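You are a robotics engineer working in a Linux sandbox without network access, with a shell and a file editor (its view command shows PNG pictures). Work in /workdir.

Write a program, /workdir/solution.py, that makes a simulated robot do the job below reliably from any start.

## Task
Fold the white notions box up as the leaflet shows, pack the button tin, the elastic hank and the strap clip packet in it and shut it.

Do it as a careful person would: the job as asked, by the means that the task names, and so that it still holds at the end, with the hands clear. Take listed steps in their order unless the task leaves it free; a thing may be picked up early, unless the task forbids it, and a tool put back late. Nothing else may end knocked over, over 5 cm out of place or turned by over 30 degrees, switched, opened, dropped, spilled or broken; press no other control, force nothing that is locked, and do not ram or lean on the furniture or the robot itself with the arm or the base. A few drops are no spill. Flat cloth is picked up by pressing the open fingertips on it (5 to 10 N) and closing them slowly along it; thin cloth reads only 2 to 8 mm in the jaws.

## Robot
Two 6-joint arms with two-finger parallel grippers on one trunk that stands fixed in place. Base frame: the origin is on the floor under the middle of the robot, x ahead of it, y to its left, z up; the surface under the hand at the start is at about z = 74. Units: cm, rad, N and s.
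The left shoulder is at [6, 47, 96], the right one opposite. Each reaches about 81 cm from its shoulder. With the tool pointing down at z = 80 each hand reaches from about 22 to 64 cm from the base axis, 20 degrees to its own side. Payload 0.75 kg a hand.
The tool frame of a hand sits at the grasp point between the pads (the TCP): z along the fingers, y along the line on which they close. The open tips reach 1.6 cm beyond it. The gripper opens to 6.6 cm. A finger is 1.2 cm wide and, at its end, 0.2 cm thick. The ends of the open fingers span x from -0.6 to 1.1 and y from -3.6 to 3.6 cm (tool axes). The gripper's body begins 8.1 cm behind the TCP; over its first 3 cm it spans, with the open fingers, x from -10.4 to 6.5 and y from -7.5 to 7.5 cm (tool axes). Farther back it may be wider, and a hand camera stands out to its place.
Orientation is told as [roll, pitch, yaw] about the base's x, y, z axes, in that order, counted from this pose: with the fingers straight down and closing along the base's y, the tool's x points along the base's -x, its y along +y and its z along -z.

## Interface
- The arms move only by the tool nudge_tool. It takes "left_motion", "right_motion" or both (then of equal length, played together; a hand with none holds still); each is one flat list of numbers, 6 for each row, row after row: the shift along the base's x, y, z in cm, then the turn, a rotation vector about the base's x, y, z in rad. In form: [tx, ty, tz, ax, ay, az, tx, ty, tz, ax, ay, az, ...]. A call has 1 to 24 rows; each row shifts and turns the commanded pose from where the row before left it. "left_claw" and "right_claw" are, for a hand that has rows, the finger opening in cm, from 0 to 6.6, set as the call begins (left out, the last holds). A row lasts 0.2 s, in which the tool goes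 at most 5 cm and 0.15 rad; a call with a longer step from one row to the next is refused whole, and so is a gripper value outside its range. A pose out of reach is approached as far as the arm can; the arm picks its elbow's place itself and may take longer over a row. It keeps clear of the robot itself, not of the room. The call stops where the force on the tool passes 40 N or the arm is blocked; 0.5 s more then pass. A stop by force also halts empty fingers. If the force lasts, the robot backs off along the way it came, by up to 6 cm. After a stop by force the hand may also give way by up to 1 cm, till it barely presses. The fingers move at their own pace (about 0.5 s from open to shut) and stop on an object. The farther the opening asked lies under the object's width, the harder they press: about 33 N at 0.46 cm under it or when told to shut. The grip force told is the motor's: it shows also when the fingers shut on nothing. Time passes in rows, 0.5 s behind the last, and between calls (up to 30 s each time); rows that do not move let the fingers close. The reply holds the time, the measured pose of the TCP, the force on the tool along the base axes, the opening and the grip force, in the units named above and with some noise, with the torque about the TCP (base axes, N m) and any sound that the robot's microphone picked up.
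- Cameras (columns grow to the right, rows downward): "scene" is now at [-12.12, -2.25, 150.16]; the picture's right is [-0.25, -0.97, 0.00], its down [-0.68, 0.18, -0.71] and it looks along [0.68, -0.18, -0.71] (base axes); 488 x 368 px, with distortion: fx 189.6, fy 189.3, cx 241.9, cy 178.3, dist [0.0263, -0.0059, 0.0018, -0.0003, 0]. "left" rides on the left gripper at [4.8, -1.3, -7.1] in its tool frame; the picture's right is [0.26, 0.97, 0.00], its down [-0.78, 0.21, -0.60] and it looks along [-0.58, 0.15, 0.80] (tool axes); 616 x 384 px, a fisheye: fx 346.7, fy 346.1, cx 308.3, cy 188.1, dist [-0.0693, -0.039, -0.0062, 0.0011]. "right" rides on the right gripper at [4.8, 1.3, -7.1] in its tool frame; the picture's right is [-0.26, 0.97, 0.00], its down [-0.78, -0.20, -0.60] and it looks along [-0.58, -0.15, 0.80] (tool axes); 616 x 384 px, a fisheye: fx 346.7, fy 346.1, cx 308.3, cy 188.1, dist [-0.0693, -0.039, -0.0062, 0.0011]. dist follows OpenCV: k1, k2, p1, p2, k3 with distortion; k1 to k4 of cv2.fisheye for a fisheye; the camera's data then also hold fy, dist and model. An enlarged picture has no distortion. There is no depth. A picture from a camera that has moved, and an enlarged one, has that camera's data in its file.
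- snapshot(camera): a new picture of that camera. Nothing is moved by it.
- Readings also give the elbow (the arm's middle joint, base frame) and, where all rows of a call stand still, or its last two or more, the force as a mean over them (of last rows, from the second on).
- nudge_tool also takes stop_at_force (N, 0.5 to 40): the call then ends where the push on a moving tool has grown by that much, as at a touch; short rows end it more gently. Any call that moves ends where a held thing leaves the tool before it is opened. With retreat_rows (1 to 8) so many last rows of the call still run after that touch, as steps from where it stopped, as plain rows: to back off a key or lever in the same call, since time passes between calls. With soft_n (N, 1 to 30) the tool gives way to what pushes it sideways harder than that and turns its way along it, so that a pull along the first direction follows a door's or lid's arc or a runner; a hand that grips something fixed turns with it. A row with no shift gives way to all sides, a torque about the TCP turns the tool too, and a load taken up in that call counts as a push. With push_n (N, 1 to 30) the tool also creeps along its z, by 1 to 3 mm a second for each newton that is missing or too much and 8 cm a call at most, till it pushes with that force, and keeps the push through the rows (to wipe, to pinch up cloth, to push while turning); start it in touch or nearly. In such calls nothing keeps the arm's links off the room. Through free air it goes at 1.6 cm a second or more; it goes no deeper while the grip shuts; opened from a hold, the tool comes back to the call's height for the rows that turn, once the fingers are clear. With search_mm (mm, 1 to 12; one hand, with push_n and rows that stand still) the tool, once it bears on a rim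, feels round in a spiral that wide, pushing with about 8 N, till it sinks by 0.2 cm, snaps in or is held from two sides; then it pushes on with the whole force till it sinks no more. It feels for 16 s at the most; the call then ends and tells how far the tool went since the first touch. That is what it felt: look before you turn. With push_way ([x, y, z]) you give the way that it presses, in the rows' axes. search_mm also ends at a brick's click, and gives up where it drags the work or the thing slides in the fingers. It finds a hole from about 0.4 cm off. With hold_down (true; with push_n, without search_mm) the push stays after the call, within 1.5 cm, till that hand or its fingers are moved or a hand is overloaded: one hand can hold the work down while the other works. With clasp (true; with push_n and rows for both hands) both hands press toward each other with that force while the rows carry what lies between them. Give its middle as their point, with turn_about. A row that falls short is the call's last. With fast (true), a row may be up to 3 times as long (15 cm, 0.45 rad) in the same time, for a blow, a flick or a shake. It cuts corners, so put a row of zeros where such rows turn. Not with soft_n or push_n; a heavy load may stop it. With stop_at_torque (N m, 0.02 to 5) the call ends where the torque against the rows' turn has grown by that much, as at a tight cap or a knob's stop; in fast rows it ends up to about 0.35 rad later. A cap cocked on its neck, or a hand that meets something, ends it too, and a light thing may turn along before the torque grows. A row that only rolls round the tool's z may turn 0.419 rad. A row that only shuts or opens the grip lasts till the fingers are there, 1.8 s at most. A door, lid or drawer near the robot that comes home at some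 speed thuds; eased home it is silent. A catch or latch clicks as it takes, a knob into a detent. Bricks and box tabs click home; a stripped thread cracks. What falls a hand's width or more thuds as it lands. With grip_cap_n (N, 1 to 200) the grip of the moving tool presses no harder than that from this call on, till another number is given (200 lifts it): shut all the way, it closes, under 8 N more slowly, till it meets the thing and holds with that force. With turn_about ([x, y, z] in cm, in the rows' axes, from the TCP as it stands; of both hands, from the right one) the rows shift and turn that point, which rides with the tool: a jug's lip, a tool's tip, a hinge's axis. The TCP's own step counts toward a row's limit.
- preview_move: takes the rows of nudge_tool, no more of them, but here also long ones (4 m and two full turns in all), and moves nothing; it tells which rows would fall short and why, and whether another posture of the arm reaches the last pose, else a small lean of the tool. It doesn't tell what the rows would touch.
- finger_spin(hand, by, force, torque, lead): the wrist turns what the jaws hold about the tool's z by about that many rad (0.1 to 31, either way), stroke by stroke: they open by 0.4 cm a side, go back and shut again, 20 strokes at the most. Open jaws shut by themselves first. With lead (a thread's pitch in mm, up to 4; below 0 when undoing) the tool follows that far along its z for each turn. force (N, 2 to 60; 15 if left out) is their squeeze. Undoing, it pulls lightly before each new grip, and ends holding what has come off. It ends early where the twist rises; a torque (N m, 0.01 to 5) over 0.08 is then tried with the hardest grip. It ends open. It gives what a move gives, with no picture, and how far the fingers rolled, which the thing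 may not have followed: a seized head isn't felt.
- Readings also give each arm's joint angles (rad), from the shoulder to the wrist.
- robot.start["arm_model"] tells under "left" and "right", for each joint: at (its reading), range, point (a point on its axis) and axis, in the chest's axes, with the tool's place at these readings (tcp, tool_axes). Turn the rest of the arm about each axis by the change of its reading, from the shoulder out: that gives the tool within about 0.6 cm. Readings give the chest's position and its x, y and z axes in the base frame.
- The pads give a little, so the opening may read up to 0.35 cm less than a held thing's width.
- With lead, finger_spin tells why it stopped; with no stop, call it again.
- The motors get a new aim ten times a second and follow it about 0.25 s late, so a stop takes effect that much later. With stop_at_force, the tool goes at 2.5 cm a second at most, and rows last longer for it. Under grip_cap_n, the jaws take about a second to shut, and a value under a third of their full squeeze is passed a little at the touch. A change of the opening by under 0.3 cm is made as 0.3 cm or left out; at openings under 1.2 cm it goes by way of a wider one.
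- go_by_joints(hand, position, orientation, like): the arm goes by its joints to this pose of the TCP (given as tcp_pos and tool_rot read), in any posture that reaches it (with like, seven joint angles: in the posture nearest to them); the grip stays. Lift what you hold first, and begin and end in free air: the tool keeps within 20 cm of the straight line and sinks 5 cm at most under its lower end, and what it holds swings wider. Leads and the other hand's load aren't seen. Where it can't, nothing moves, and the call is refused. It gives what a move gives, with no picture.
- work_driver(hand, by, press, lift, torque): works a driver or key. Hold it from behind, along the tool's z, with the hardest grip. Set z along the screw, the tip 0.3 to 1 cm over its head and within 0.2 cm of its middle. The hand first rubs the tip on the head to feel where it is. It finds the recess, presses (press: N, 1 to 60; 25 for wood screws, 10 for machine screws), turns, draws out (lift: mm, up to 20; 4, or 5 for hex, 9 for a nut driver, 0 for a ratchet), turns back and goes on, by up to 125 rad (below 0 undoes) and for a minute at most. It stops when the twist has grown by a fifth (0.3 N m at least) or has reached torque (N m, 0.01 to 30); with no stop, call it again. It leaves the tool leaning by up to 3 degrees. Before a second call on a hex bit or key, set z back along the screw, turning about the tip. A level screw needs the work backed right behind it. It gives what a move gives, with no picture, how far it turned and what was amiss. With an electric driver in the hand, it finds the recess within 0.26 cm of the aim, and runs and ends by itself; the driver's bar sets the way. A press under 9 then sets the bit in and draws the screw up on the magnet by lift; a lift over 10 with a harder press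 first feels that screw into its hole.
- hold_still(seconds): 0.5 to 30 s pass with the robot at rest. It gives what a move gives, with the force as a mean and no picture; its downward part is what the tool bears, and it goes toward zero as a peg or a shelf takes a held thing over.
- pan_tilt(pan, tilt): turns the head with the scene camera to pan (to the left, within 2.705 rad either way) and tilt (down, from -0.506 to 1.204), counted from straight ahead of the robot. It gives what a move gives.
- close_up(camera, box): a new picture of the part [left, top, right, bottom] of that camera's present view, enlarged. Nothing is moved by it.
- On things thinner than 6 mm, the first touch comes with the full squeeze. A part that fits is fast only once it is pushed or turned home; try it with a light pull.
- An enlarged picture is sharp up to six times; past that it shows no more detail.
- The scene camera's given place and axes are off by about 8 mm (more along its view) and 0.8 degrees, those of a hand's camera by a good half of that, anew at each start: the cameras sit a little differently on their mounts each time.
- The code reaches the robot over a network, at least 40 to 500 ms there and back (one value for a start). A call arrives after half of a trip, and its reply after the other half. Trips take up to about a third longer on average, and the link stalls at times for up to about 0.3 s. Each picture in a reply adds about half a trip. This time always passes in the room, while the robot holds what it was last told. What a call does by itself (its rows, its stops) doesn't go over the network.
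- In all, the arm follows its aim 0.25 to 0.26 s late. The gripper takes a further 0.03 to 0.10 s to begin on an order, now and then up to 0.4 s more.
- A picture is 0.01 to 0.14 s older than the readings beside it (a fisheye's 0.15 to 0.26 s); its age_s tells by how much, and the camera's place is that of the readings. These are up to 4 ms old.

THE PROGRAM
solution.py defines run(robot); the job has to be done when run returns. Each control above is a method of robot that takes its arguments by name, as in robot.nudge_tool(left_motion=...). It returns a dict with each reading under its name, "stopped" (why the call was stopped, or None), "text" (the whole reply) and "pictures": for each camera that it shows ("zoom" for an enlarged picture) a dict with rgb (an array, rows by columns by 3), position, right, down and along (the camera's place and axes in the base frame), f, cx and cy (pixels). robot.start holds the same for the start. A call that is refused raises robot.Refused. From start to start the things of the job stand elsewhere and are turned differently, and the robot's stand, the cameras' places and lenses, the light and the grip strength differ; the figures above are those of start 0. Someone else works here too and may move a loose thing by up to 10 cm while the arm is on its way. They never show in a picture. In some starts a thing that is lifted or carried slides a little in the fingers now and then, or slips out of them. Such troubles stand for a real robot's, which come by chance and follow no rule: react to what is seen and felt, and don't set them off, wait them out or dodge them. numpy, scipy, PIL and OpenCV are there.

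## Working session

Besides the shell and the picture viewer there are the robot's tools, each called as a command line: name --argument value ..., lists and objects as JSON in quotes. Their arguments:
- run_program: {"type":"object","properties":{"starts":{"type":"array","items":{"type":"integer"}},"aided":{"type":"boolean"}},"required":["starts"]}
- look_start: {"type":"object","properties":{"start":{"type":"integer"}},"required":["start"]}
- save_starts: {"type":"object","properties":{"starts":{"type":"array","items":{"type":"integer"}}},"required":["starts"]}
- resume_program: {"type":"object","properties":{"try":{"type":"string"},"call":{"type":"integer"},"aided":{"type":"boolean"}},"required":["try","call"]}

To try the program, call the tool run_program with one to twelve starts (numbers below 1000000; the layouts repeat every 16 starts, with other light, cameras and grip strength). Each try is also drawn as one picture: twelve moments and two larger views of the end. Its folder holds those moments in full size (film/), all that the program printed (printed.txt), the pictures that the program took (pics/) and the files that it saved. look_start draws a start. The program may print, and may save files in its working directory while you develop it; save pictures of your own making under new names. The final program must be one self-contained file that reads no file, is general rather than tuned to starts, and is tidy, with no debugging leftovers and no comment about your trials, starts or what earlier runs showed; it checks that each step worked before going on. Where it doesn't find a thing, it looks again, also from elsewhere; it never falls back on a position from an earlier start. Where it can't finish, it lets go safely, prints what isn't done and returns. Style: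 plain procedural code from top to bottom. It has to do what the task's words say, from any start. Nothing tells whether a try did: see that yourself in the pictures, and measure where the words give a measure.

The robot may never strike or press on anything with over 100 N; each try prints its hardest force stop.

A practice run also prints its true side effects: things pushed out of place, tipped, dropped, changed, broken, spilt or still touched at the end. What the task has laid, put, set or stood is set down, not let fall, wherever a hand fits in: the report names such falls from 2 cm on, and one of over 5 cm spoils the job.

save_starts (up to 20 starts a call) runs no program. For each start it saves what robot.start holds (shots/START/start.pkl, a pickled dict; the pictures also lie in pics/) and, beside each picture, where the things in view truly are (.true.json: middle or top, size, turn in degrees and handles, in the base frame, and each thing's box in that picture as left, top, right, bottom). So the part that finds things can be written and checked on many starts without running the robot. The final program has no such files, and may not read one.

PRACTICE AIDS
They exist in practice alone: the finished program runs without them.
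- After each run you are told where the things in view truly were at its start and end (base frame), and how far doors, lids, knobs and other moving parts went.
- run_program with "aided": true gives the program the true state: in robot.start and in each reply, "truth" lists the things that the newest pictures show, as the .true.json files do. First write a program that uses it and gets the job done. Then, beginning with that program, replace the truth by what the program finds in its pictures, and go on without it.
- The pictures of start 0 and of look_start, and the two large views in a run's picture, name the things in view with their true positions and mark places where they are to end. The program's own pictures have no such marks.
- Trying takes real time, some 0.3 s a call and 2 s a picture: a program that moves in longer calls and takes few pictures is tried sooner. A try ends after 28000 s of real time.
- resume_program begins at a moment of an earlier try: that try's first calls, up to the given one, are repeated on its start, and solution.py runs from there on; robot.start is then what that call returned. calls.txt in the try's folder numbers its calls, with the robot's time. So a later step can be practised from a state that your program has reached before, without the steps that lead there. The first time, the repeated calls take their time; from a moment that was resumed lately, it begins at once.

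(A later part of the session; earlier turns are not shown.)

```bash
cd /workdir; cat src/i_items.py src/k_run.py; cat dev/dbg.py dev/full.py dev/tail.py
```

```text
# ---------------------------------------------------------------- seeing the three things

COMPASS = np.array([ray(angle) for angle in range(0, 360, 15)])
TOPS = np.array([(x, y, TABLE + 1.0) for x in np.arange(18.0, 68.0) for y in np.arange(-62.0, 62.0)])


def slab(length, width, height):
    return np.array(block((-length / 2, 0, length / 2), (-width / 2, width / 2), (0, height)))


def thing(name, body, patch, tint, spot):
    """A thing to pack: its shape, that of its coloured part, tests of log colours for that, and its spot in the box."""
    return SimpleNamespace(name=name, body=body, patch=patch, tint=np.array(tint), spot=spot,
                           width=np.ptp(body[:, 1]), round=len(body) > 12, place=None)


DRUM = np.array([(*2.5 * way, z) for way in COMPASS for z in (0.0, 2.1)])
TIN = thing('button tin', DRUM, DRUM, [(1.0, -1.3, 0.3, -0.2)], (3.7, -3.5))
HANK = thing('elastic hank', slab(7.8, 4.0, 1.8), slab(3.05, 3.95, 1.8), [(0.3, 0.7, -1.0, -0.26), (-1.0, 1.0, 0.0, 0.22)], (-2.2, 3.2))
PACKET = thing('strap clip packet', slab(6.2, 4.2, 2.0), slab(6.2, 4.2, 2.0), [(-1.0, 0.0, 1.0, -0.24)], (-3.1, -3.7))
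THINGS = (TIN, HANK, PACKET)


def level_at(point):
    """The height of what a thing lies on there: the table, or the card that lies on it."""
    spot = in_box([*point[:2], TABLE])[None, :2]
    lying = [name for name in NAMES if all(abs(fold(n)) < 15 for n in ancestors(name))]
    return TABLE + 2 * HALF * any(inside(spot, PANELS[name][3])[0] for name in lying)


def laid(points, place, level=None):
    """Points of a thing that lies at this place (x, y and the direction of its length)."""
    return points @ turn(UP * place[2]).T + [*place[:2], level_at(place) if level is None else level]


def dark_ends(cam, light, place):
    """Whether the hank's black ends show on both sides of its band."""
    points = laid(np.array(block((-2.8, -1.2, 1.2, 2.8), (-1.0, 0.0, 1.0), (1.8,))), place)
    ends = np.median(map_coordinates(light, project(cam, points).T[::-1], order=1, mode='nearest').reshape(4, 3), axis=1)
    return min(ends[1], ends[2]) - max(ends[0], ends[3]) > 0.45


def spot_thing(picture, item):
    """The place at which a thing's outline fits a patch of its colour, and how badly; None if there is no such patch."""
    source = picture['source']
    cam = camera_of(picture, S.x, S.arm[source].slack if source in HANDS else 0.0)[0]
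    logs = log_colours(picture, 0.8)
    mask = (logs @ item.tint[:, :3].T + item.tint[:, 3] > 0).all(2).astype(np.uint8)
    mask = cv2.morphologyEx(mask, cv2.MORPH_CLOSE, np.ones((5, 5), np.uint8))
    tops = TOPS[in_view(cam, TOPS, 0)]
    pixels, best = project(cam, tops), None
    for contour in cv2.findContours(mask, cv2.RETR_EXTERNAL, cv2.CHAIN_APPROX_SIMPLE)[0] if len(tops) else []:
        reach = (contour[:, 0] @ COMPASS.T).max(0) + 0.5
        away = np.linalg.norm(pixels - (reach @ COMPASS) * 2 / len(COMPASS), axis=1)
        start = tops[away.argmin()]
        scale, level = cam['f'] / np.linalg.norm(start - cam['position']), level_at(start)
        if away.min() > 1.5 * scale or not 2.0 < 2 * reach.mean() / scale < 10.0:
            continue

        def miss(place):
            return ((project(cam, laid(item.patch, place, level)) @ COMPASS.T).max(0) - reach) / scale

        for yaw in [0.0] if item.round else np.radians([0, 45, 90, 135]):
            fit = least_squares(miss, [*start[:2], yaw], loss='soft_l1', f_scale=0.1, max_nfev=25)
            badness = np.abs(fit.fun).mean()
            if badness < (best[1] if best else 0.6) and (item is not HANK or dark_ends(cam, logs[..., 1], fit.x)):
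                best = fit.x, badness
    return best


def see_thing(picture, item, within=np.inf):
    """Take a thing's place from a picture; tells whether the picture shows it, this near to its last place."""
    found = spot_thing(picture, item)
    if found is None or found[1] > 0.25:
        return False
    place = found[0]
    if item.place is not None:
        if np.linalg.norm((place - item.place)[:2]) > within:
            return False
        place[2] = item.place[2] + (0.0 if item.round else wrap(2 * (place[2] - item.place[2])) / 2)
    item.place = place
    return True


def find_thing(item):
    """Search the table for a thing with the head camera, and if need be with the hands' cameras."""
    side = -1 if item is PACKET else 1
    near = [] if item.place is None else [(*item.place[:2], 18)]
    for x, y, half_width in near + [(42, 34 * side, 26), (40, 0, 26), (42, -34 * side, 26)]:
        if see_thing(take_close(np.array([x, y, TABLE]), half_width), item):
            return
    for hand in HANDS[::side]:
        for x, y in ((28, 36), (26, 50), (28, 14), (36, 26)):
            go(hand, (np.array([x, y * SIGN[hand], 98.0]), tool_axes(-UP, [0, 1, 0])), OPEN)
            if see_thing(take(hand), item):
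                return park(hand)
        park(hand)
    raise Trouble(f'the {item.name} is not to be seen')


# ---------------------------------------------------------------- moving the three things

def grip_pose(place, pitch, lift=0.0):
    """The pose with the fingertips astride a thing at this place, or so high over the table."""
    R = turn(UP * place[2]) @ tool_axes([np.sin(pitch), 0, -np.cos(pitch)], [0, 1, 0])
    return tip_pose(np.r_[place[:2], (TABLE + lift if lift else level_at(place)) + 0.6], R)


def view_pose(place, pitch, height):
    p, R = grip_pose(place, pitch, height)
    return p + 0.35 * height * R[:, 0], R


def carry_poses(start, goal, pitch, lift):
    return [grip_pose(start + t * (goal - start), pitch, lift) for t in (0, 0.5, 1)] + [grip_pose(goal, pitch)]


def plan_carry(item, goal, lift):
    """Choose a hand, its turn round the thing, the goal's turn and a pitch of the fingers that the arm manages well."""
    best = (0.1, None)
    for hand in HANDS:
        for yaw in item.place[2] + np.arange(0, 2 * np.pi, np.pi / (4 if item.round else 1)):
            for swing in wrap(goal[2] - yaw + np.array([0, np.pi])):
                for pitch in (0.0, 0.2, -0.2) if abs(swing) < 2.5 else ():
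                    start, end = np.r_[item.place[:2], yaw], np.r_[goal[:2], yaw + swing]
                    poses = [view_pose(start, pitch, 10), grip_pose(start, pitch)] + carry_poses(start, end, pitch, lift)
                    score = ease(hand, poses) - 0.4 * abs(pitch) - 0.02 * abs(swing)
                    if score > best[0]:
                        best = (score, (hand, yaw, yaw + swing, pitch))
    if best[1] is None:
        raise Trouble(f'the {item.name} lies out of reach')
    return best[1]


def come_over(hand, item, pitch):
    """Bring the open hand down over a thing in stages; tells whether the thing was seen to stay in its place."""
    for height, within in ((10.0, 3.0), (5.0, 0.7)):
        before = item.place.copy()
        go(hand, view_pose(before, pitch, height), OPEN, height)
        if not see_thing(take(hand), item):
            park(hand)
            find_thing(item)
            return False
        if np.linalg.norm((item.place - before) * [1, 1, 5]) > within:
            return False
    return True


def holds(hand, item):
    return abs(opening(hand) - item.width) < 0.7


def carry(item, goal, lift):
    """One try at taking a thing to a goal, at this height over the table. The hand ends looking at where it left it."""
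    hand, item.place[2], end_yaw, pitch = plan_carry(item, goal, lift)
    print('plan', item.name, hand, item.place, end_yaw, pitch)
    if not come_over(hand, item, pitch):
        return
    goal, pose = np.r_[goal[:2], end_yaw], grip_pose(item.place, pitch)
    glide(hand, [raised(pose, 2.5)], 1.5, min(OPEN, item.width + 2.0))
    in_free_air(hand)
    settle(hand, raised(pose, 2.5))
    if not glide(hand, [pose], 0.8):
        glide(hand, [pose] * 7, 1.0, 0.0, grip_cap_n=30)
    show(hand, 'gripped')
    if holds(hand, item):
        *over, down = carry_poses(item.place, goal, pitch, lift)
        stopped = glide(hand, over, 2.0, loaded=True)
        in_free_air(hand)
        show(hand, 'over')
        take(hand)
        item.place[:2] = tip_now(hand)[:2]
        if not stopped and holds(hand, item):
            settle(hand, over[-1])
            glide(hand, [raised(down, 1.0)], 1.0, loaded=True) or glide(hand, [down] * 2, 0.4, loaded=True)
            show(hand, 'down')
            item.place = goal
    glide(hand, [pose_now(hand)] * 4, 1.0, min(OPEN, item.width + 0.8))
    rise(hand, 7.0)
    go(hand, view_pose(item.place, pitch, 10.0), OPEN, 10.0)
    picture = take(hand)
    seen = {other.name: see_thing(picture, other, np.inf if other is item else 4.0) for other in THINGS}
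    titems()
    park(hand)
    if not seen[item.name]:
        find_thing(item)


def room_beside(shapes):
    """For each cell of the grid, how far it is from the nearest of these outlines."""
    return GRID * cv2.distanceTransform(1 - cover(shapes, 1e4 * UP, TABLE), cv2.DIST_L2, 5)


def room_at(room, points):
    return room[tuple(np.clip(np.round((points[:, :2] - GRID_CORNER) / GRID).astype(int), 0, np.array(GRID_SHAPE) - 1).T)]


def clear_the_way(goal):
    """Set aside what lies where the box slides to the goal, or where the fingers work at its edges there."""
    for item in THINGS:
        for _ in range(4):
            on_way = room_beside([shape for place in np.linspace(S.x[PLACE], goal, 8) for shape in box_outlines(place)])
            room = np.minimum(on_way + 1.5, room_beside(box_outlines(goal)))
            if is_packed(item) or room_at(room, laid(item.body, item.place)).min() > 2.7:
                break
            room = np.minimum(room, room_beside([laid(other.body, other.place) for other in THINGS if other is not item]))
            spots = TOPS[(TOPS[:, 0] > 31) & (TOPS[:, 0] < 48), :2]
            shortfall = [4.0 - room_at(room, laid(item.body, np.r_[spot, item.place[2]], TABLE)).min() for spot in spots]
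            cost = np.linalg.norm(spots - item.place[:2], axis=1) + 30 * np.maximum(0, shortfall)
            park(*HANDS)
            carry(item, np.r_[spots[cost.argmin()], item.place[2]], 3.2)


def spot_in_box(item):
    return np.r_[at_box([*item.spot, 0])[:2], S.x[2]]


def is_packed(item):
    """Whether a thing lies near its spot and clear of where the wings and the flap come down."""
    points = in_box(laid(item.body, item.place))[:, :2]
    return np.abs(points).max() < 6.7 and np.linalg.norm(points.mean(0) - item.spot) < 1.0


def pack_things():
    for item in THINGS:
        find_thing(item)
    for _ in range(14):
        outside = [item for item in THINGS if not is_packed(item)]
        if not outside:
            return
        see_box()
        carry(outside[0], spot_in_box(outside[0]), 5.8)
    raise Trouble(f'the {outside[0].name} is not in the box')


# ---------------------------------------------------------------- the job

STEPS = (('fold the side walls up', fold_sides), ('turn the ears in', fold_ears),
         ('set the side walls upright', set_sides_upright), ('fold and lock the front wall', fold_front),
         ('fold the wings and the flap', fold_wings_and_flap), ('pack the three things', pack_things),
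         ('shut the lid', shut_lid))


def let_go():
    """Take all pressure off the box and get both hands clear of it."""
    S.holder = None
    for hand in HANDS:
        glide(hand, [pose_now(hand)] * 3, 1.0, push=0)
        glide(hand, [pose_now(hand)] * 3, 1.0, min(OPEN, opening(hand) + 1.0))
    park(*HANDS)


def work_at(step):
    """Do a step. Where it fails, let go, find the box anew, bring it back to its place and go on from what is seen."""
    for _ in range(2):
        try:
            return step()
        except Trouble as trouble:
            print('Again:', trouble)
            let_go()
            loosen(0.5, 3.0)
            if find_box() and step is not shut_lid:
                slide_box()
    step()


def run(robot):
    S.robot = robot
    note(robot.start)
    reset_belief()
    S.arm = {hand: load_arm(hand) for hand in HANDS}
    for hand in HANDS:
        start_from_here(hand)
    left = list(STEPS)
    try:
        get_ready()
        slide_box()
        while left:
            work_at(left[0][1])
            left.pop(0)
    except (Trouble, robot.Refused) as trouble:
        print(f'Stopped, as {trouble}. Not done: {", ".join(name for name, _ in left)}.')
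        let_go()


import pickle, time, builtins, traceback
_log=open('log.txt','w')
def print(*a,**k):
    builtins.print(*a,**k,file=_log); _log.flush()
np.set_printoptions(precision=2, suppress=True, linewidth=200)
TN={'far side':'left side','near side':'right side','far front ear':'left front ear','near front ear':'right front ear','far back ear':'left back ear','near back ear':'right back ear','far wing':'left lid wing','near wing':'right lid wing','flap':'lid flap'}
D=SimpleNamespace(truth={},fresh=set(),n=0,calls=0)
_note=note
def note(r):
    D.calls+=1
    if r.get('truth') and r.get('pictures'):
        D.fresh=set()
        for t in r['truth']:
            n=t['name'].replace('white notions box','B'); D.truth[n]=t; D.fresh.add(n)
    if r.get('stopped'): print('   STOP',r['stopped'][:100],'@',' '.join(f'{f.name}:{f.lineno}' for f in traceback.extract_stack()[-7:-2] if f.name not in ('drive','glide','follow','play','f','work_at','run')))
    for l in r.get('text','').split('\n'):
        if l and not l.startswith(('stops so far','left_','right_','time_s','chest','head','left joints','right joints')) and l!='taken' and 'times; it has' not in l and not r.get('stopped'): print('   TEXT',l[:200])
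    return _note(r)
def tfold(n):
    t=D.truth.get('B '+TN.get(n,n)); return t['now'] if t else 0.0
def tplace():
    t=D.truth['B']; return np.array([t['centre'][0],t['centre'][1],wrap(np.radians(t['yaw']-180))])
def ab(n): return ''.join(w[0] for w in n.split()).upper() if ' ' in n else n
AB={n:ab(n) for n in NAMES}; AB['far wing']='fwing'; AB['near wing']='nwing'
def tstr(): return ' '.join(f"{AB[n]}={tfold(n):.0f}{'' if 'B '+TN.get(n,n) in D.fresh else '?'}" for n in NAMES[1:] if abs(tfold(n))>1.5)
def angles(tag=''):
    if 'B' not in D.truth: return
    t=D.truth['B']
    print(f'[{D.calls-1}]',tag,tstr(),'| box',t['centre'][:2],round(np.degrees(tplace()[2])),t['tilt'] or '')
def use_truth(doubt=1.0):
    for n in NAMES[1:]:
        if abs(tfold(n))>1 or abs(fold(n))>1: expect(n,tfold(n),doubt if 'B '+TN.get(n,n) in D.fresh else 6)
def show(h,tag='',pt=TIP):
    p,R=pose_now(h); a=pose_aimed(h)
    print(f"[{D.calls-1}] {tag} {h} tip",in_box(p+R@pt),'off',(p+R@pt-a[0]-a[1]@pt)@box_axes(),'F',np.array(S.reading[h+'_force']).round(0),'w',opening(h))
def overlay(fit,name=None):
    im=fit.picture['rgb'][:,:,::-1].copy()
    if fit.count:
        for u,g in zip(fit.at,fit.good): cv2.circle(im,tuple(u.round().astype(int)),1,(0,0,255) if g else (255,128,0),-1)
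    D.n+=1; cv2.imwrite(f'ov_{D.calls-1:03d}_{name or fit.picture["source"]}.jpg',im)
def report(fit,tag=''):
    overlay(fit)
    if fit.count: print(f'[{D.calls-1}] fit',tag,fit.picture['source'],f'share {fit.share:.2f} n {fit.count} sur {fit.surprise:.1f} place',fit.x[:2],f'{np.degrees(fit.x[2]):.1f}',' '.join(f"{AB[n]}={np.degrees(fit.x[FOLDS][k]):.0f}" for k,n in enumerate(NAMES) if abs(fit.x[FOLDS][k])>.03 and (D.only is None or AB[n] in D.only)))
    else: print('fit failed',tag)
def peek(pt=(0,0,2),half=14,tag=''):
    p=take_close(at_box(pt),half); angles(tag); return p
def dlook(h,reach=12,tag=''):
    p=take(h); use_truth(); f=fit_box(p,S.x,reach); report(f,tag)
    if f.share>.5: accept(f)
    return f
def setup(robot):
    S.robot=robot; note(robot.start); reset_belief(); S.arm={h:load_arm(h) for h in HANDS}
    for h in HANDS: start_from_here(h)
def save_state(name='state'):
    S.things=[None if t.place is None else t.place.copy() for t in THINGS]
    pickle.dump((S.x,S.cov,S.arm,{k:v for k,v in S.__dict__.items() if k not in('robot','reading','x','cov','arm')},D.truth,D.calls),open(f'{name}.pkl','wb'))
def load_state(robot,path):
    S.robot=robot; S.x,S.cov,S.arm,rest,D.truth,D.calls=pickle.load(open(path,'rb')); S.__dict__.update(rest); D.calls-=1; note(robot.start)
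    if not hasattr(S,'holder'): S.holder=None
    for t,p in zip(THINGS,getattr(S,'things',[None]*3)): t.place=p
    for a in S.arm.values():
        if not hasattr(a,'push'): a.push,a.bend=np.zeros(3),np.zeros(6)
def dcalib(robot):
    setup(robot)
    travel({h:(np.array([28,36*s,100.]),tool_axes([0,0,-1],[0,1,0])) for h,s in (('left',1),('right',-1))})
    note(robot.pan_tilt(pan=0.0,tilt=0.9)); take('scene')
    S.x[PLACE]=tplace()
    f=fit_box(take_close(at_box([0,-7,0]),32),S.x,30); report(f); accept(f)
    for h,s in (('left',1),('right',-1)):
        for k,(pt,fi,cl) in enumerate((([-3,4*s-3,10],[.2,-.35*s,-1],[s,.6,0]),([-6,6*s-4,8],[.05,-.1*s,-1],[0,1,0]),([0,4*s-4,8],[.3,-.5*s,-1],[s,-.4,0]))):
            travel({h:box_pose(pt,fi,cl)})
            p=take(h)
            if k==0: S.arm[h].mount=find_mount(h,p); print(S.arm[h].mount[0])
            f=fit_box(p,S.x,40); report(f); accept(f)
        travel({h:box_pose([-6,22*s,18],[0,0,-1],[s,.6,0])})
        print(h,np.degrees(S.x[OFFSET[h]]))

_accept=accept
def accept(fit):
    _accept(fit); report(fit)
    if 'B' in D.truth:
        angles(' true')
_best_fit=best_fit
def best_fit(picture,names=({},),tries=14):
    t=time.process_time(); x=(S.x.copy(),S.cov.copy()); f=_best_fit(picture,names,tries)
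    ok=f.count and all(shows(f,n) for n in names[0])
    if f.share<.78 or not ok:
        print(f'[{D.calls-1}] POOR FIT {picture["source"]} share {f.share:.2f} n {f.count} shows {ok} t {time.process_time()-t:.1f}'); overlay(f,'poor')
    pickle.dump((picture,x,S.arm,names,{n:tfold(n) for n in NAMES[1:]},D.truth.get('B')),open(f'fit_{D.calls-1:03d}.pkl','wb'))
    return f
D.peek=False
def trace(job,tag,pk=False):
    h=job.hand; o='right' if h=='left' else 'left'; point,out=section(job); w=opening(h)
    v=tip_now(h,finger_corner(job,w)*[1,-1,1])-point
    print(f'[{D.calls-1}]',tag,'tip',finger_place(job),f'in ({v@out:.2f},{v[2]:.2f}) w {w} g {S.reading[h+"_grasp_force"]}','F',np.array(S.reading[h+'_force']).round(0),'H',np.array(S.reading[o+'_force']).round(0))
    if pk or D.peek: take_close(section(job)[0],16); angles()
D.only=None
_tstr=tstr
def tstr(): return ' '.join(w for w in _tstr().split() if D.only is None or w.split('=')[0] in D.only)
D.P=12
RESUME=None
VERBOSE=False
def _quiet():
    global trace,show,peek
    if not VERBOSE:
        trace=lambda *a,**k: None
        show=lambda *a,**k: None
        peek=lambda *a,**k: None
def titems():
    for it in THINGS:
        t=D.truth.get(it.name)
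        if t and 'B' in D.truth: print('   true',it.name,(np.array(t['centre'][:2])-tplace()[:2])@turn(UP*tplace()[2])[:2,:2],t['yaw'],t['centre'][2],t.get('tilt'),'believed',None if it.place is None else in_box([*it.place[:2],0])[:2])
def _wrap(name,fn):
    def f(*a,**k):
        save_state(name+"_%d"%(D.calls-1)); print(f'=== {name} at call {D.calls-1} t {S.reading["time_s"]:.0f}')
        r=fn(*a,**k)
        if name in('pack_things','slide_box'): titems()
        return r
    return f
STEPS=tuple((n,_wrap(f.__name__,f)) for n,f in STEPS)
slide_box=_wrap('slide_box',slide_box)
_full=run
def run(robot):
    global STEPS
    _quiet()
    if RESUME is None:
        _full(robot)
    else:
        load_state(robot,f'/workdir/runs/{RESUME[0]}/{RESUME[1]}.pkl')
        names=['slide_box','fold_sides','fold_ears','set_sides_upright','fold_front','fold_wings_and_flap','pack_things','shut_lid']
        first=RESUME[2] if len(RESUME)>2 else RESUME[1].rsplit('_',1)[0]
        k=names.index(first)
        if k==0: slide_box()
        for n,f in STEPS[max(0,k-1):names.index(UNTIL)]: work_at(f)
    print(f'=== end at call {D.calls-1} t {S.reading["time_s"]:.0f}')
    take_close(at_box([0,0,3]),16); angles('END'); titems()
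_run=run
def run(robot):
    try: _run(robot)
    except Exception: print(traceback.format_exc()[-900:])
```

```bash
cd /workdir; cat src/f_crease.py src/g_ears.py
```

```text
# ---------------------------------------------------------------- holding the card down

PRESS = 23.0


def on_panel(name, point, angles=None):
    """Where a point of the flat blank, given with its height over the card's middle, is, or is at other fold angles."""
    folds = np.radians([(angles or {}).get(n, fold(n)) for n in NAMES])
    Rs, ts = panel_frames(S.x[PLACE], folds)
    return Rs[NAMES.index(name)] @ np.asarray(point, float) + ts[NAMES.index(name)]


def hold_down(hand, spot, height=0.45, lean=0.7):
    """Press the shut fingertips on a spot of the box, leaning clear of the other hand, which then lets go."""
    if S.holder == hand:
        if spot == S.spot:
            return
        let_up()
    pose = box_pose([*spot, height], [0, -lean * SIGN[hand], -1], [0, 1, 0])
    go(hand, raised(pose, 1.5), 0.0)
    settle(hand, raised(pose, 1.5), 0.3)
    glide(hand, [pose], 0.7)
    glide(hand, [pose] * 4, push=-PRESS * UP)
    if S.holder:
        let_up()
    S.holder, S.spot = hand, spot


def keep_holding():
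    """Make sure that the box is held, and bring the press back, which a stop of the other hand takes away."""
    if np.linalg.norm(in_box(tip_now(S.holder))[:2] - S.spot) > 3.0 or not lies_at(WORK_PLACE, 3.0):
        raise Trouble('the box has been moved')
    if not S.arm[S.holder].push.any():
        glide(S.holder, [pose_aimed(S.holder)] * 4, push=-PRESS * UP)


def let_up():
    hand, S.holder = S.holder, None
    glide(hand, [pose_aimed(hand)] * 3 + [raised(pose_aimed(hand), 3.0)], 1.5, push=0)
    in_free_air(hand)
    park(hand)


# ---------------------------------------------------------------- folding a panel up

KEPT = 0.6


def crease_job(hand, name, at, reach, closing, pitch=0.0, base=0.0):
    """The hand meets the crease at this point, closing this way and pitched so; the edge lies that far out.

    The front wall has the inner wall standing off it at an angle; its own length is then the base.
    """
    return SimpleNamespace(hand=hand, name=name, at=np.array(at), reach=reach, closing=closing, pitch=pitch, base=base)


def section(job):
    """Where the hand meets a crease, on the table, and the level way out across it."""
    return at_box([*job.at, 0]), box_axes() @ np.r_[PANELS[job.name][2], 0.0]


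def ray(angle):
    return np.array([np.cos(np.radians(angle)), np.sin(np.radians(angle))])


def slope(job, angle):
    """How steeply the card stands at its edge when it is pushed to this angle of the crease."""
    bent = fold('wall top') + fold('inner wall') + np.clip(2.5 * (angle - fold(job.name)), 0, 18)
    return angle + bent * (job.base > 0)


def on_face(job, angle, from_edge=0.0):
    """A point on the card's outer face in the section across its crease: outwards, and up from the table."""
    steep = slope(job, angle)
    return np.array([0, HALF]) + job.base * ray(angle) + (job.reach - from_edge) * ray(steep) + HALF * ray(steep - 90)


def finger_corner(job, width=OPEN):
    """The corner of the outer finger's pad that is lowest, or else nearest to the card, in the tool frame."""
    (cx, cy), (ox, oy) = job.closing, PANELS[job.name][2]
    corner = np.sign(job.pitch or cx * oy - cy * ox)
    return np.array([TIP[0] - 0.5 * corner, np.sign(cx * ox + cy * oy) * width / 2, TIP[2]])


def finger_pose(job, place, roll=-8.0, width=OPEN):
    """The pose with the outer fingertip at a place of the section and the hand rolled inwards about the crease."""
    point, out = section(job)
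    R = tool_axes(-UP, box_axes() @ np.r_[job.closing, 0.0]) @ turn([0, np.radians(job.pitch), 0])
    R = turn(np.cross(out, UP) * np.radians(roll)) @ R
    return point + place[0] * out + place[1] * UP - R @ finger_corner(job, width), R


def finger_place(job, side=1):
    """Where in the section the outer fingertip is, or with a side of -1 the inner one."""
    point, out = section(job)
    off = tip_now(job.hand, finger_corner(job, side * opening(job.hand))) - point
    return np.array([off @ out, off[2]])


def come_down(hand, pose):
    """Bring the open hand from over a pose to just above it."""
    glide(hand, [raised(pose, max(1.0, pose_aimed(hand)[0][2] - pose[0][2])), raised(pose, 1.0)], 1.5, OPEN)
    in_free_air(hand)
    settle(hand, raised(pose, 1.0))


def play(job, steps):
    """Play steps of the section, each a place of the outer fingertip, its push and the hand's roll."""
    out = section(job)[1]
    return follow(job.hand, [(finger_pose(job, place, roll), force[0] * out + force[1] * UP) for place, force, roll in steps])


def meet_edge(job, place, force, roll):
    """Come down outside the card's edge and push against it."""
    hand, outside, down = job.hand, place + [0.6, 0], np.array([0, -5.0 * (place[1] < 0.1)])
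    come_down(hand, finger_pose(job, outside, roll))
    return play(job, [(outside + [0, 0.5], 0 * down, roll)] + [(outside, down, roll)] * 2
                + [(outside + t * (place - outside), down + t * force, roll) for t in (0.3, 0.6, 1, 1)])


def leave_edge(job):
    outside = finger_place(job) + [1.5, 0]
    glide(job.hand, [finger_pose(job, outside), finger_pose(job, [outside[0], max(6.5, outside[1] + 3)])], 1.5, push=0)
    in_free_air(job.hand)


def push_against_holder(job, poses, down, inwards):
    """Press down and push across the crease, while the holding hand pushes back so that the box doesn't slide."""
    out = section(job)[1]
    return drive({job.hand: line_path(job.hand, poses, 3.0), S.holder: line_path(S.holder, [pose_aimed(S.holder)], 3.0)},
                 pushes={job.hand: -down * UP - inwards * out, S.holder: -PRESS * UP + inwards * (0.55 * out - 0.2 * UP)})


def pinch_edge_up(job):
    """Pinch a flat panel's edge against a fingertip that is pressed on the card, and roll the hand to lift it.

    The pressed fingertip's friction backs only a part of the squeeze that the edge needs; the arm adds the rest.
    """
    hand, across = job.hand, abs(np.dot(job.closing, PANELS[job.name][2]))
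    stopped = meet_edge(job, np.array([job.reach, 0.0]), np.array([-7.0, 0.0]), -6)
    trace(job, 'met')
    inner = np.array([finger_place(job, -1)[0], 2 * HALF])
    press = 22 + np.clip(6 - S.reading[hand + '_force'][2], 0, 9)

    def pose(roll):
        width = OPEN - max(0, roll) / 60
        return finger_pose(job, inner + across * width * ray(roll), roll, width)

    stopped = stopped or push_against_holder(job, [pose(roll) for roll in range(-6, 1)], press, 15)
    trace(job, 'pressed')
    if not stopped:
        glide(hand, [pose(roll) for roll in (0.5, 1, *range(2, 23, 2))], 3.0, OPEN - 2.4, grip_cap_n=20)
    trace(job, 'rolled')
    push_against_holder(job, [pose_aimed(hand)], 0, 0)
    glide(hand, [raised(pose_aimed(hand), 0.2)], 3.0, OPEN)
    glide(hand, [raised(pose(10), 1.0), raised(pose(-8), 6.5)], 2.0)
    in_free_air(hand)


def lift_step(job, angle):
    force = min(angle * 1.8, 25) / job.reach * ray(angle + 90) - 12 * ray(angle)
    return on_face(job, angle), force, min(angle / 2 - 6, 15)


def lift_edge(job):
    """Push a fingertip hard against a flat panel's cut edge and take it up by friction till the crease breaks."""
    stopped = meet_edge(job, *lift_step(job, 0))
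    trace(job, 'at edge')
    for part in np.array_split(np.r_[0, 1, 2, np.arange(4, 53, 4)], 4 if D.peek else 1):
        stopped = stopped or play(job, [lift_step(job, angle) for angle in part])
        trace(job, f'to {part[-1]} {on_face(job, part[-1])}')
    leave_edge(job)


def sweep_step(job, angle, start):
    """The step for a panel that stood at the start angle and is now at this one.

    The pad first takes the panel's edge along by friction; the fingertip then gets under the panel's face.
    """
    steep, edge = slope(job, angle), on_face(job, angle)
    under = np.interp(steep, [45, 80], [min(1.1, on_face(job, start)[1]), 1.1])
    share = np.interp(steep, [70, 90], [0, 1])
    place = (1 - share) * (edge - [0, under]) + share * on_face(job, angle, 1.1)
    lever = edge + share * (place - edge)
    torque = np.clip(angle - start, 0, 18 + 0.07 * angle)
    force = torque / (lever @ lever) * np.array([-lever[1], lever[0]]) - np.interp(steep, [20, 80], [8, 1]) * unit(lever)
    return place, force, np.interp(angle, [30, 70], [-8, -22 if job.base else -8])


def sweep(job, goal):
    """Fold a panel to the goal with the outer finger, keep it there till the crease has set, and let it go."""
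    start = fold(job.name)
    stopped = meet_edge(job, *sweep_step(job, start, start))
    trace(job, 'at edge')
    angles = np.linspace(start, goal, int((goal - start) * (job.base + job.reach) / 25) + 2)[1:]
    for part in (np.array_split(angles, 5) if D.peek else [angles]):
        stopped = stopped or play(job, [sweep_step(job, angle, start) for angle in part])
        trace(job, f'to {part[-1]:.0f} {sweep_step(job, part[-1], start)[0]}')
    if not stopped:
        note(S.robot.hold_still(seconds=12))
        trace(job, 'held', True)
        play(job, [sweep_step(job, angle, angle) for angle in np.linspace(goal, KEPT * goal - 15, 8)])
    leave_edge(job)


def inspect(hand, poses, guesses):
    """See some folds, which should be near one of the guesses, from the first of these poses that shows them."""
    loosen(0.5, 2.0)
    for pose in poses:
        glide(hand, [pose], 2.0, OPEN)
        in_free_air(hand)
        fit = look(hand, guesses)
        if fit and all(shows(fit, name) for name in guesses[0]):
            return
    raise Trouble(f'the {" and ".join(guesses[0])} is not to be seen')


def look_at_crease(job, *angles):
    views = (([0.5, 6.5], -8), ([3.0, 10.0], 8), ([5.0, 9.0], -16), ([0.0, 14.0], -12), ([-2.0, 9.0], 4))
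    inspect(job.hand, [finger_pose(job, *view) for view in views], [{job.name: angle} for angle in angles])


def skewed(job):
    """The job with the jaws turned aside so far that the wrist has room to roll them about the crease."""
    jobs = [SimpleNamespace(**dict(vars(job), closing=unit(np.add(job.closing, (0, skew))))) for skew in (0, 0.2, 0.35)]
    return easiest(job.hand, jobs, lambda j: [finger_pose(j, [j.reach, max(0, roll / 10)], roll) for roll in range(-8, 23, 5)], 0.15)


def crease(job, least, goal):
    """Fold a panel so far beyond upright that it springs back to no less than the least angle."""
    job = skewed(job)
    go(job.hand, finger_pose(job, [0.5, 6.5]), OPEN)
    look_at_crease(job, fold(job.name))
    for _ in range(9):
        start = fold(job.name)
        if start >= least:
            return
        keep_holding()
        if on_face(job, start)[1] < 0.45:
            pinch_edge_up(job)
            look_at_crease(job, 12, 0, 25)
        else:
            sweep(job, goal)
            for ear in (name for name in NAMES if PANELS[name][0] == job.name and fold(name) < 30):
                expect(ear, -12, 12)
            look_at_crease(job, KEPT * goal, start, 70, 50, 30, 110)
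            if 60 < fold(job.name) < least:
                goal += (least + 3 - fold(job.name)) / KEPT
    raise Trouble(f'the {job.name} does not stay folded')


SIDES = [crease_job('left', name, (x, 4), 4.2, (-1, 0), 16) for name, x in (('near side', -8.15), ('far side', 8.15))]


def fold_sides():
    hold_down('right', (0, -4))
    for job, goal in zip(SIDES, (146, 157)):
        crease(job, 86, goal)




# ---------------------------------------------------------------- the ears

FORK = 0.9


def ear_pose(hand, name, angle, lead=0.0):
    """The pose with an ear, which stands at this angle, between the fingertips."""
    side, end = np.sign(PANELS[name][1])
    tip = on_panel(name, [9.9 * side, 12.0 * end, lead], {name: angle})
    turned = np.radians(min(5 + 0.8 * angle, 125))
    free_end = box_axes() @ [-side * np.sin(turned), end * np.cos(turned), 0]
    fingers = leaning(hand, tip, 9)[:, 2]
    return tip_pose(tip, tool_axes(fingers, np.cross(fingers, free_end)))


def turn_ear(hand, name, goal):
    """Take an ear loosely between the fingers and turn it inwards, low down, so that its wall doesn't give way."""
    start = fold(name)
    pose = ear_pose(hand, name, start)
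    go(hand, raised(pose, 3.6), 3.0, 6.5)
    settle(hand, raised(pose, 3.6), 0.25)
    stopped = glide(hand, [pose], 1.0)
    stopped = stopped or glide(hand, [ear_pose(hand, name, angle, 0.2) for angle in np.linspace(start, goal, 24)], 2.0, FORK)
    if not stopped:
        note(S.robot.hold_still(seconds=12))
        peek(tag='held')
        glide(hand, [ear_pose(hand, name, angle) for angle in np.linspace(goal, KEPT * goal, 10)], 2.0, 1.8)
    rise(hand, 6.5)


def look_at_ear(hand, name, *angles):
    across = box_axes() @ [*np.sign(PANELS[name][1]) * [-1, 1], 0]
    p, R = ear_pose(hand, name, angles[0])
    poses = [(p + aside * across + height * UP, R) for aside, height in ((2.5, 5), (4.5, 8), (-1, 11))]
    go(hand, poses[0], OPEN, 6.5)
    inspect(hand, poses, [{name: angle} for angle in angles])


def fold_ear(hand, name, least=81, goal=149):
    look_at_ear(hand, name, fold(name))
    for _ in range(5):
        start = fold(name)
        if start >= least:
            return
        keep_holding()
        turn_ear(hand, name, goal)
        expect(PANELS[name][0], 84, 5)
        look_at_ear(hand, name, 85, start, 60, 35, 105)
        if 60 < fold(name) < least:
            goal = min(165, goal + (least + 4 - fold(name)) / KEPT)
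    raise Trouble(f'the {name} does not stay folded')


def fold_ears():
    for hand, holder, spot, end in (('left', 'right', (0, -4), 'front'), ('right', 'left', (0, 4), 'back')):
        hold_down(holder, spot)
        for side in ('near', 'far'):
            fold_ear(hand, f'{side} {end} ear')


def set_sides_upright():
    """Turning the ears lets the side walls sag outwards; push them back until the ears rest on the floor."""
    hold_down('right', (0, -4))
    for job in SIDES:
        go(job.hand, finger_pose(job, [0.5, 6.5]), OPEN)
        look_at_crease(job, fold(job.name))
        for goal in (97, 101):
            if fold(job.name) < 86:
                keep_holding()
                sweep(job, goal)
                look_at_crease(job, 89)
        if fold(job.name) < 80:
            raise Trouble(f'the {job.name} does not stand upright')
```

```bash
cd /workdir; cat src/h_front.py src/j_lid.py; cat dev/white.py dev/lib.py; cat sum.py
```

```text
# ---------------------------------------------------------------- the front wall

FRONT = ('front wall', 'wall top', 'inner wall')
FRONT_LIFT = crease_job('left', 'wall top', (0, 12.95), 4.65, (0, 1))
FRONT_SWEEP = crease_job('left', 'front wall', (0, 8.65), 4.65, (0, 1), base=4.3)


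def look_at_front(*guesses):
    poses = [finger_pose(FRONT_SWEEP, place, roll) for place, roll in (([7, 10], -12), ([10, 12], -25), ([4, 15], -10))]
    go('left', poses[0], OPEN, 10.0)
    inspect('left', poses, [dict(zip(FRONT, angles)) for angles in guesses])


def roll_pose(angles, width, gap=0.0):
    """The pose with the inner fingertip on the inner wall's outer face, for these angles of the three creases."""
    point = on_panel('inner wall', [0, 16.5, -HALF - gap], dict(zip(FRONT, angles)))
    lean = np.radians(np.interp(sum(angles), [200, 260], [20, 0]))
    R = box_axes() @ tool_axes([0, -np.sin(lean), -np.cos(lean)], [0, 1, 0])
    corner = np.array([TIP[0], -width / 2 - np.interp(sum(angles), [150, 200], [0.2, 0]), TIP[2]])
    return point - R @ corner, R


def astride(width, height):
    """The pose with the outer finger against the upright front wall."""
    return box_pose([0, 8.75 - width / 2, height], -UP, [0, 1, 0])


def roll_over():
    """Push the inner wall over the ears with one finger, get the other behind the front wall, and shut them."""
    start = np.array([fold(name) for name in FRONT])
    pose = roll_pose(start, 4.4, 0.8)
    glide('left', [raised(pose, 4.0)], 2.0, 4.4)
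    in_free_air('left')
    settle('left', raised(pose, 4.0), 0.25)
    upright = np.array([90, min(90, start[1] + 14), start[2] + 7])
    way = np.vstack([np.linspace(start, upright, 10), np.linspace(upright, [90, 90, max(28, upright[2])], 14)])
    glide('left', [pose], 1.0)
    glide('left', [roll_pose(angles, 4.4) for angles in way], 1.0)
    glide('left', [astride(3.5, height) for height in (3.4, 2.8, 2.3)], 1.0, 3.5, -9 * UP)
    glide('left', [astride(2.6, height) for height in (1.8, 1.3, 0.9)], 1.0, 2.6, -6 * UP)
    glide('left', [astride(2.6, 0.55)] * 3, 1.0, push=0)
    for _ in range(3):
        glide('left', [astride(1.0, 0.55)] * 10, 1.0, 0.0, grip_cap_n=200)
        show('left', f'g {S.reading["left_grasp_force"]}'); peek((0, 6, 2))
        if opening('left') < 1.1:
            return True
    return False


def seat_tabs():
    """Draw the lightly shut fingers down the double wall, so that the inner wall's tabs click into their slots."""
    clicks = S.clicks
    for cap in (10, 14, 7):
        glide('left', [pose_aimed('left')] * 3, 1.0, 1.5)
        glide('left', [astride(1.0, 2.7)], 1.0)
        glide('left', [astride(1.0, 2.7)] * 6, 1.0, 0.0, grip_cap_n=cap)
        glide('left', [astride(1.0, 2.7)] * 2 + [astride(1.0, 1.6)], 0.25, push=-(10 + cap) * UP)
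        show('left', f'g {S.reading["left_grasp_force"]}'); peek((0, 6, 2))
        glide('left', [pose_now('left')] * 3, 1.0, push=0)
        if S.clicks >= clicks + 2:
            break
    return S.clicks > clicks


def fold_front():
    hold_down('right', (0, -4))
    look_at_front(tuple(fold(name) for name in FRONT))
    for _ in range(9):
        start = tuple(fold(name) for name in FRONT)
        keep_holding()
        if on_face(FRONT_SWEEP, start[0])[1] < 0.45:
            lift_edge(FRONT_LIFT)
            look_at_front((0, 18, 0), (0, 0, 0), (12, 0, 0), (0, 0, 22))
        elif start[0] < 35:
            sweep(FRONT_SWEEP, 92)
            look_at_front((50, 18, 0), (30, 40, 0), start)
        else:
            clicks = S.clicks
            if roll_over():
                seat_tabs()
            glide('left', [pose_aimed('left')] * 3, 1.0, 3.0)
            rise('left', 9.0)
            if S.clicks > clicks:
                for name, angle in zip(FRONT, (89.5, 82, 98)):
                    expect(name, angle, 1)
                return let_up()
            look_at_front((50, 55, 55), (50, 55, 30), start)
    raise Trouble('the tabs of the front wall do not click home')


# ---------------------------------------------------------------- the lid

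LID_END = -29.28
TUCK_WIDTH = 4.6


def fold_wings_and_flap():
    """The wings are to slide in freely; the flap is left springy, as its press on the front wall keeps the lid shut."""
    hold_down('left', (0, -14), lean=0.85)
    crease(crease_job('right', 'near wing', (-7.7, -23), 3.45, (1, 0)), 91, 155)
    crease(crease_job('right', 'far wing', (7.7, -23), 3.45, (1, 0)), 91, 150)
    crease(crease_job('right', 'flap', (0, LID_END), 3.32, (0, 1)), 58, 112)
    park('right')
    let_up()


def lid_angles(steep):
    """How the two creases share the lid's turn from the table; the back wall's gives way first."""
    wall = min(90.0, max(0.6 * steep, steep - 8))
    return {'back wall': wall, 'lid': steep - wall}


def tilted(lean):
    """Tool axes with the fingers leaning by this many degrees from straight down towards the front wall."""
    return box_axes() @ tool_axes([0, np.sin(np.radians(lean)), -np.cos(np.radians(lean))], [0, 1, 0])


def wing_pose(angles):
    """The pose with the near wing between the fingertips."""
    lean = np.radians(np.interp(sum(angles.values()), [0, 80], [-5, 25]))
    R = box_axes() @ tool_axes([0, -np.sin(lean), -np.cos(lean)], [1, 0, 0])
    return tip_pose(on_panel('near wing', [-9.5, -19.5, 0], angles), R)


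def raise_back_wall(goal):
    """Lift the lid by a wing, near its crease, so that the back wall is what folds."""
    start = {name: fold(name) for name in ('back wall', 'lid')}
    pose = wing_pose(start)
    go('right', raised(pose, 3.0), 3.0)
    settle('right', raised(pose, 3.0), 0.25)
    glide('right', [pose], 1.0)
    glide('right', [pose] * 6, 1.0, 0.0, grip_cap_n=8)
    show('right', 'pinched'); peek((0, -8, 7), 26)
    way = [(wing_pose(lid_angles(steep)), min(steep / 8, 2.6) * box_axes() @ np.r_[0, ray(90 - steep)])
           for steep in np.linspace(sum(start.values()), goal, 24)]
    stopped = follow('right', way)
    show('right', 'up'); peek((0, -8, 7), 26)
    if not stopped:
        note(S.robot.hold_still(seconds=12))
        glide('right', [wing_pose({'back wall': steep, 'lid': 0}) for steep in np.linspace(goal, 0.5 * goal, 12)], 2.0, push=0)
    show('right', 'down'); peek((0, -8, 7), 26)
    glide('right', [pose_aimed('right')] * 3, 1.0, 3.0, 0)
    shift('right', box_axes() @ [0, 3, 6], 2.0)
    in_free_air('right')


def push_pose(angles, gap=0.2, back=0.0):
    """The pose with the shut fingertips on the lid's outer face."""
    steep = sum(angles.values())
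    from_end = np.interp(steep, [50, 110, 135, 155], [4.0, 8.5, 8.5, 8.0]) - back
    return tip_pose(on_panel('lid', [0, LID_END + from_end, -HALF - gap], angles), tilted(np.interp(steep, [34, 85], [82, 45])))


def swing_lid(goal):
    """Get the right fingertips under the lid and push it over, until the wings are inside the side walls."""
    start = {name: fold(name) for name in ('back wall', 'lid')}
    go('right', push_pose(start, 1.5, 6.5), 0.0, 22.0)
    glide('right', [push_pose(start, 1.2)], 1.5)
    show('right', 'under'); peek((0, -8, 7), 26)
    way = [(push_pose(lid_angles(steep)), 2.5 * box_axes() @ np.r_[0, ray(90 - steep)])
           for steep in np.linspace(sum(start.values()), goal, 48)]
    for k in range(0, 48, 12):
        stopped = follow('right', way[k:k + 12])
        show('right', 'swing'); peek((0, -4, 7), 26)
    return stopped


def tuck_pose(steep, from_end, tilt=24.0, width=TUCK_WIDTH):
    """The pose with one fingertip on the lid and the other, by the jaws' tilt against the lid, before the flap."""
    R = tilted(180 - steep - tilt)
    return on_panel('lid', [0, LID_END + from_end, -HALF], lid_angles(steep)) - R @ (TIP - [0, width / 2, 0]), R


def back_pose(gap):
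    """The pose with the back of the shut fingers against the top of the back wall."""
    return tip_pose(at_box([0, -9.3 - gap, 2.2]), tilted(14))


def tuck_flap(steep):
    """The left hand takes the lid over and pushes the flap in against the right, which backs the box; then down."""
    forward = box_axes() @ [0, 1, 0]
    go('left', raised(tuck_pose(steep, 2.0), 2.0), TUCK_WIDTH, 16.0)
    settle('left', raised(tuck_pose(steep, 2.0), 2.0), 0.25)
    glide('left', [tuck_pose(steep, 2.0), tuck_pose(steep + 3, 2.0)], 0.7, push=-2 * UP)
    show('left', 'on lid'); peek((0, 0, 5), 20)
    shift('right', 2 * UP - 4 * forward, 1.5, push=0)
    glide('right', [raised(back_pose(3.5), 6.0), back_pose(2.0)], 2.0)
    in_free_air('right')
    glide('left', [tuck_pose(163, 2.2)], 0.5)
    glide('right', [back_pose(0.0)], 0.5)
    show('right', 'backed'); peek((0, 0, 5), 20)
    way = line_path('left', [tuck_pose(163, 4.7)] * 3, 0.25)
    press = np.interp(np.linspace(0, 1, len(way)), [0.4, 0.85], [0, 9])[:, None] * forward
    drive({'left': way, 'right': line_path('right', [back_pose(0.0)], 1.0)}, pushes={'left': -press - 3 * UP, 'right': press})
    show('left', 'tucked'); show('right', 'tucked'); peek((0, 0, 5), 20)
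    glide('left', [tuck_pose(172.5, 4.7)] * 2, 0.3)
    show('left', 'down'); peek((0, 0, 5), 20)
    for width, tilt, force in ((5.3, 20, 5), (6.0, 17, 0), (OPEN, 13, 0)):
        drive({'left': line_path('left', [tuck_pose(172.5, 4.7, tilt, width)] * 2, 1.0),
               'right': line_path('right', [back_pose(0.0)], 1.0)},
              {'left': width}, {'left': -force * forward - 3 * UP, 'right': force * forward})
        show('left', 'open'); peek((0, 0, 5), 20)
    shift('right', 2 * UP - 5 * forward, 1.5)
    glide('left', [tuck_pose(180, 4.7, -8, OPEN)], 0.4)
    glide('left', [tuck_pose(180, 4.7, -8, OPEN)] * 6, push=-12 * UP)
    show('left', 'flush'); peek((0, 0, 5), 20)
    glide('left', [pose_aimed('left')] * 3, push=0)


def see_lid(*guesses):
    """See how the back wall and the lid stand, near one of the guesses; gives the lid's turn from the table."""
    for half_width in (26, 18, 34):
        loosen(0.5, 2.0)
        if look((at_box([0, -6, 6]), half_width), [dict(zip(('back wall', 'lid'), guess)) for guess in guesses]):
            return fold('back wall') + fold('lid')
    raise Trouble('the lid is not to be seen')


def shut_lid():
    park(*HANDS)
    for _ in range(6):
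        steep = see_lid((0, 0), (35, 0), (60, 58), (75, 65), (88, 82), (88, 92))
        if steep > 175:
            return
        if steep < 25:
            hold_down('left', FREE_SPOT)
            raise_back_wall(85)
            rise('right', 22.0)
            if see_lid((35, 0), (0, 0), (50, 0)) < 25:
                continue
        hold_down('left', (0, 8.45), 4.7, 1.0)
        swing_lid(153)
        S.holder = None
        glide('left', [pose_aimed('left')] * 3, push=0)
        shift('left', box_axes() @ [0, 6, 4], 1.5)
        in_free_air('left')
        if abs(see_lid((90, 62), (60, 58)) - 153) < 12:
            tuck_flap(153)
        park(*HANDS)
    raise Trouble('the lid does not stay shut')


import sys; sys.path.insert(0,'/workdir/dev')
from lib import *
import glob,pickle,os,re,json
np.set_printoptions(precision=2,suppress=True)
out={}
for d in sorted(glob.glob('/workdir/runs/076_start*'))+sorted(glob.glob('/workdir/runs/071_start*')):
    W={}
    for f in sorted(glob.glob(d+'/fit_*.pkl'))[:9]:
        pic,x,arm,names,tf,B=pickle.load(open(f,'rb'))
        logs=log_colours(pic); b=logs[...,2]
        br=logs[b>=np.percentile(b,93)]
        W.setdefault(pic['source'],[]).append(np.median(br-br[:,1:2],axis=0)[[0,2]])
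    print(os.path.basename(d),' '.join(f'{k}: {np.median(v,0)} ±{np.ptp(v,axis=0).max():.2f}' for k,v in W.items()))
    out[d]={k:np.median(v,0) for k,v in W.items()}
pickle.dump(out,open('/workdir/tmp/white.pkl','wb'))
import glob,pickle,sys
_src=''.join(open(f).read() for f in sorted(glob.glob('/workdir/src/*.py')))
exec(_src)
np.set_printoptions(precision=2,suppress=True,linewidth=200)
import sys,glob,re,os
n=int(sys.argv[1]) if len(sys.argv)>1 else 1
for d in sorted(glob.glob('/workdir/runs/*'),key=lambda s:(int(os.path.basename(s).split('_')[0]),int(s.split('start')[1])))[-n:]:
    p=d+'/log.txt'
    if not os.path.exists(p): p=d+'/printed.txt'
    L=open(p).read().split('\n')
    out=[];stops=[];poor=0;last=''
    for l in L:
        m=re.match(r'=== (\w+) at call (\d+) t (\d+)',l)
        if m: out.append(f"{m[1].replace('fold_','').replace('_upright','').replace('_and_flap','').replace('_things','')}@{m[2]}"); last=m[3]
        elif 'STOP' in l:
            m=re.search(r'([\d.]+) N',l); out.append('!'+(m[1] if m else l.split('STOP')[1].strip()[:22].replace(' ','_')))
        elif 'POOR' in l: poor+=1
        elif l.startswith(('Again','Stopped')): out.append('<<'+l[:90]+'>>')
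        elif l.startswith('plan'): out.append('c'+l.split()[1][0]+l.split()[3 if l.split()[1]!='strap' else 4][0])
        elif 'TEXT' in l and 'heard' in l: out.append('{'+l.split('heard')[1].strip(': ')[:24]+'}')
        elif 'Error' in l or 'Refused' in l: out.append('ERR '+l[:200])
    end=[l for l in L if ' END ' in l]
    print(os.path.basename(d),f't={last} poor={poor}',' '.join(out)); 
    if end: print('    ',re.sub(r'\s+',' ',end[-1])[:200])
```

```bash
cd /workdir; cat dev/chroma.py; ls dev | tr '\n' ' ' | tail -c 900; ls runs | tail -30; ls runs/076_start13 | head -40 | tr '\n' ' '; ls runs/076_start13/pics | head -5
```

```text
import sys; sys.path.insert(0,'/workdir/dev')
from lib import *
import glob,pickle,os,re,json
W=pickle.load(open('/workdir/tmp/white.pkl','rb'))
N=300; H=np.zeros((N,N)); C=np.zeros((N,N,3))
for d,w in W.items():
    for f in sorted(glob.glob(d+'/pics/*.png'))[::2]:
        src=f.split('_')[-1][:-4]; src='scene' if src=='zoom' else src
        if f.endswith('scene.png'): continue
        rgb=cv2.imread(f)[:,:,::-1]; L=log_colours({'rgb':rgb},0.8)[::3,::3].reshape(-1,3); c=rgb[::3,::3].reshape(-1,3)
        u=L[:,0]-L[:,1]-w[src][0]; v=L[:,2]-L[:,1]-w[src][1]
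        i=np.clip(((v+1.2)/1.8*N).astype(int),0,N-1); j=np.clip(((u+0.6)/1.8*N).astype(int),0,N-1)
        np.add.at(H,(i,j),1); np.add.at(C,(i,j),c)
img=(C/np.maximum(H,1)[...,None])[::-1,:,::-1]; a=np.clip(np.log10(H+1)/4.5,0,1)[::-1]
A=cv2.resize(np.where(H[::-1,:,None]>8,img*1.3,255).clip(0,255).astype(np.uint8),None,fx=2.4,fy=2.4,interpolation=0)
B=cv2.resize(cv2.applyColorMap((a*255).astype(np.uint8),cv2.COLORMAP_TURBO),None,fx=2.4,fy=2.4,interpolation=0)
for im in (A,B):
    for t in np.arange(-1.2,1.21,0.2):
        x=int((t+0.6)/1.8*720); y=int(720-(t+1.2)/1.8*720)
        cv2.line(im,(x,0),(x,720),(128,128,128),1); cv2.line(im,(0,y),(720,y),(128,128,128),1)
        cv2.putText(im,f'{t:.1f}',(x+2,712),0,0.4,(0,0,255)); cv2.putText(im,f'{t:.1f}',(2,y-2),0,0.4,(0,0,255))
cv2.imwrite('/workdir/tmp/m.png',np.hstack([A,B]))
an8.py an8b.py an8c.py armerr.pkl armerr.py armfit.py boxposes.npy chroma.py clear.py dbg.py e1.py e10.py e11.py e12.py e13.py e14.py e15.py e16.py e17.py e18.py e19.py e2.py e20.py e200.py e201.py e202.py e203.py e204.py e21.py e22.py e23.py e24.py e25.py e26.py e27.py e28.py e29.py e3.py e30.py e31.py e32.py e33.py e34.py e35.py e36.py e37.py e38.py e39.py e4.py e40.py e41.py e42.py e43.py e5.py e6.py e7.py e8.py e9.py finger.pkl fitdims.py fitfinger.py fitk.py full.py kin.py lib.py lib0.py model.py ortho.py pinch.py plot.py refit.py refit_all.py t1.py t_search.py tail.py tips.py vision.py white.py 071_start0
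071_start1
071_start2
071_start3
072_start2
073_start2
074_start0
075_start10
076_start11
076_start12
076_start13
076_start14
076_start2
076_start3
076_start4
076_start5
076_start6
076_start7
076_start8
076_start9
077_start5
078_start5
079_start5
080_start5
081_start5
082_start5
083_start5
084_start5
085_start5
086_start5
calls.txt film film.png fit_004.pkl fit_007.pkl fit_009.pkl fit_011.pkl fit_013.pkl fit_018.pkl fit_020.pkl fit_022.pkl fit_024.pkl fit_071.pkl fit_076.pkl fit_100.pkl fit_1003.pkl fit_1008.pkl fit_1013.pkl fit_1018.pkl fit_1023.pkl fit_1028.pkl fit_1033.pkl fit_1038.pkl fit_1049.pkl fit_105.pkl fit_1054.pkl fit_1059.pkl fit_1064.pkl fit_1069.pkl fit_1074.pkl fit_1079.pkl fit_1084.pkl fit_1089.pkl fit_1094.pkl fit_1099.pkl fit_1104.pkl fit_1109.pkl fit_1114.pkl fit_1119.pkl fit_116.pkl 000_left.json
000_left.png
000_right.json
000_right.png
000_scene.json
```

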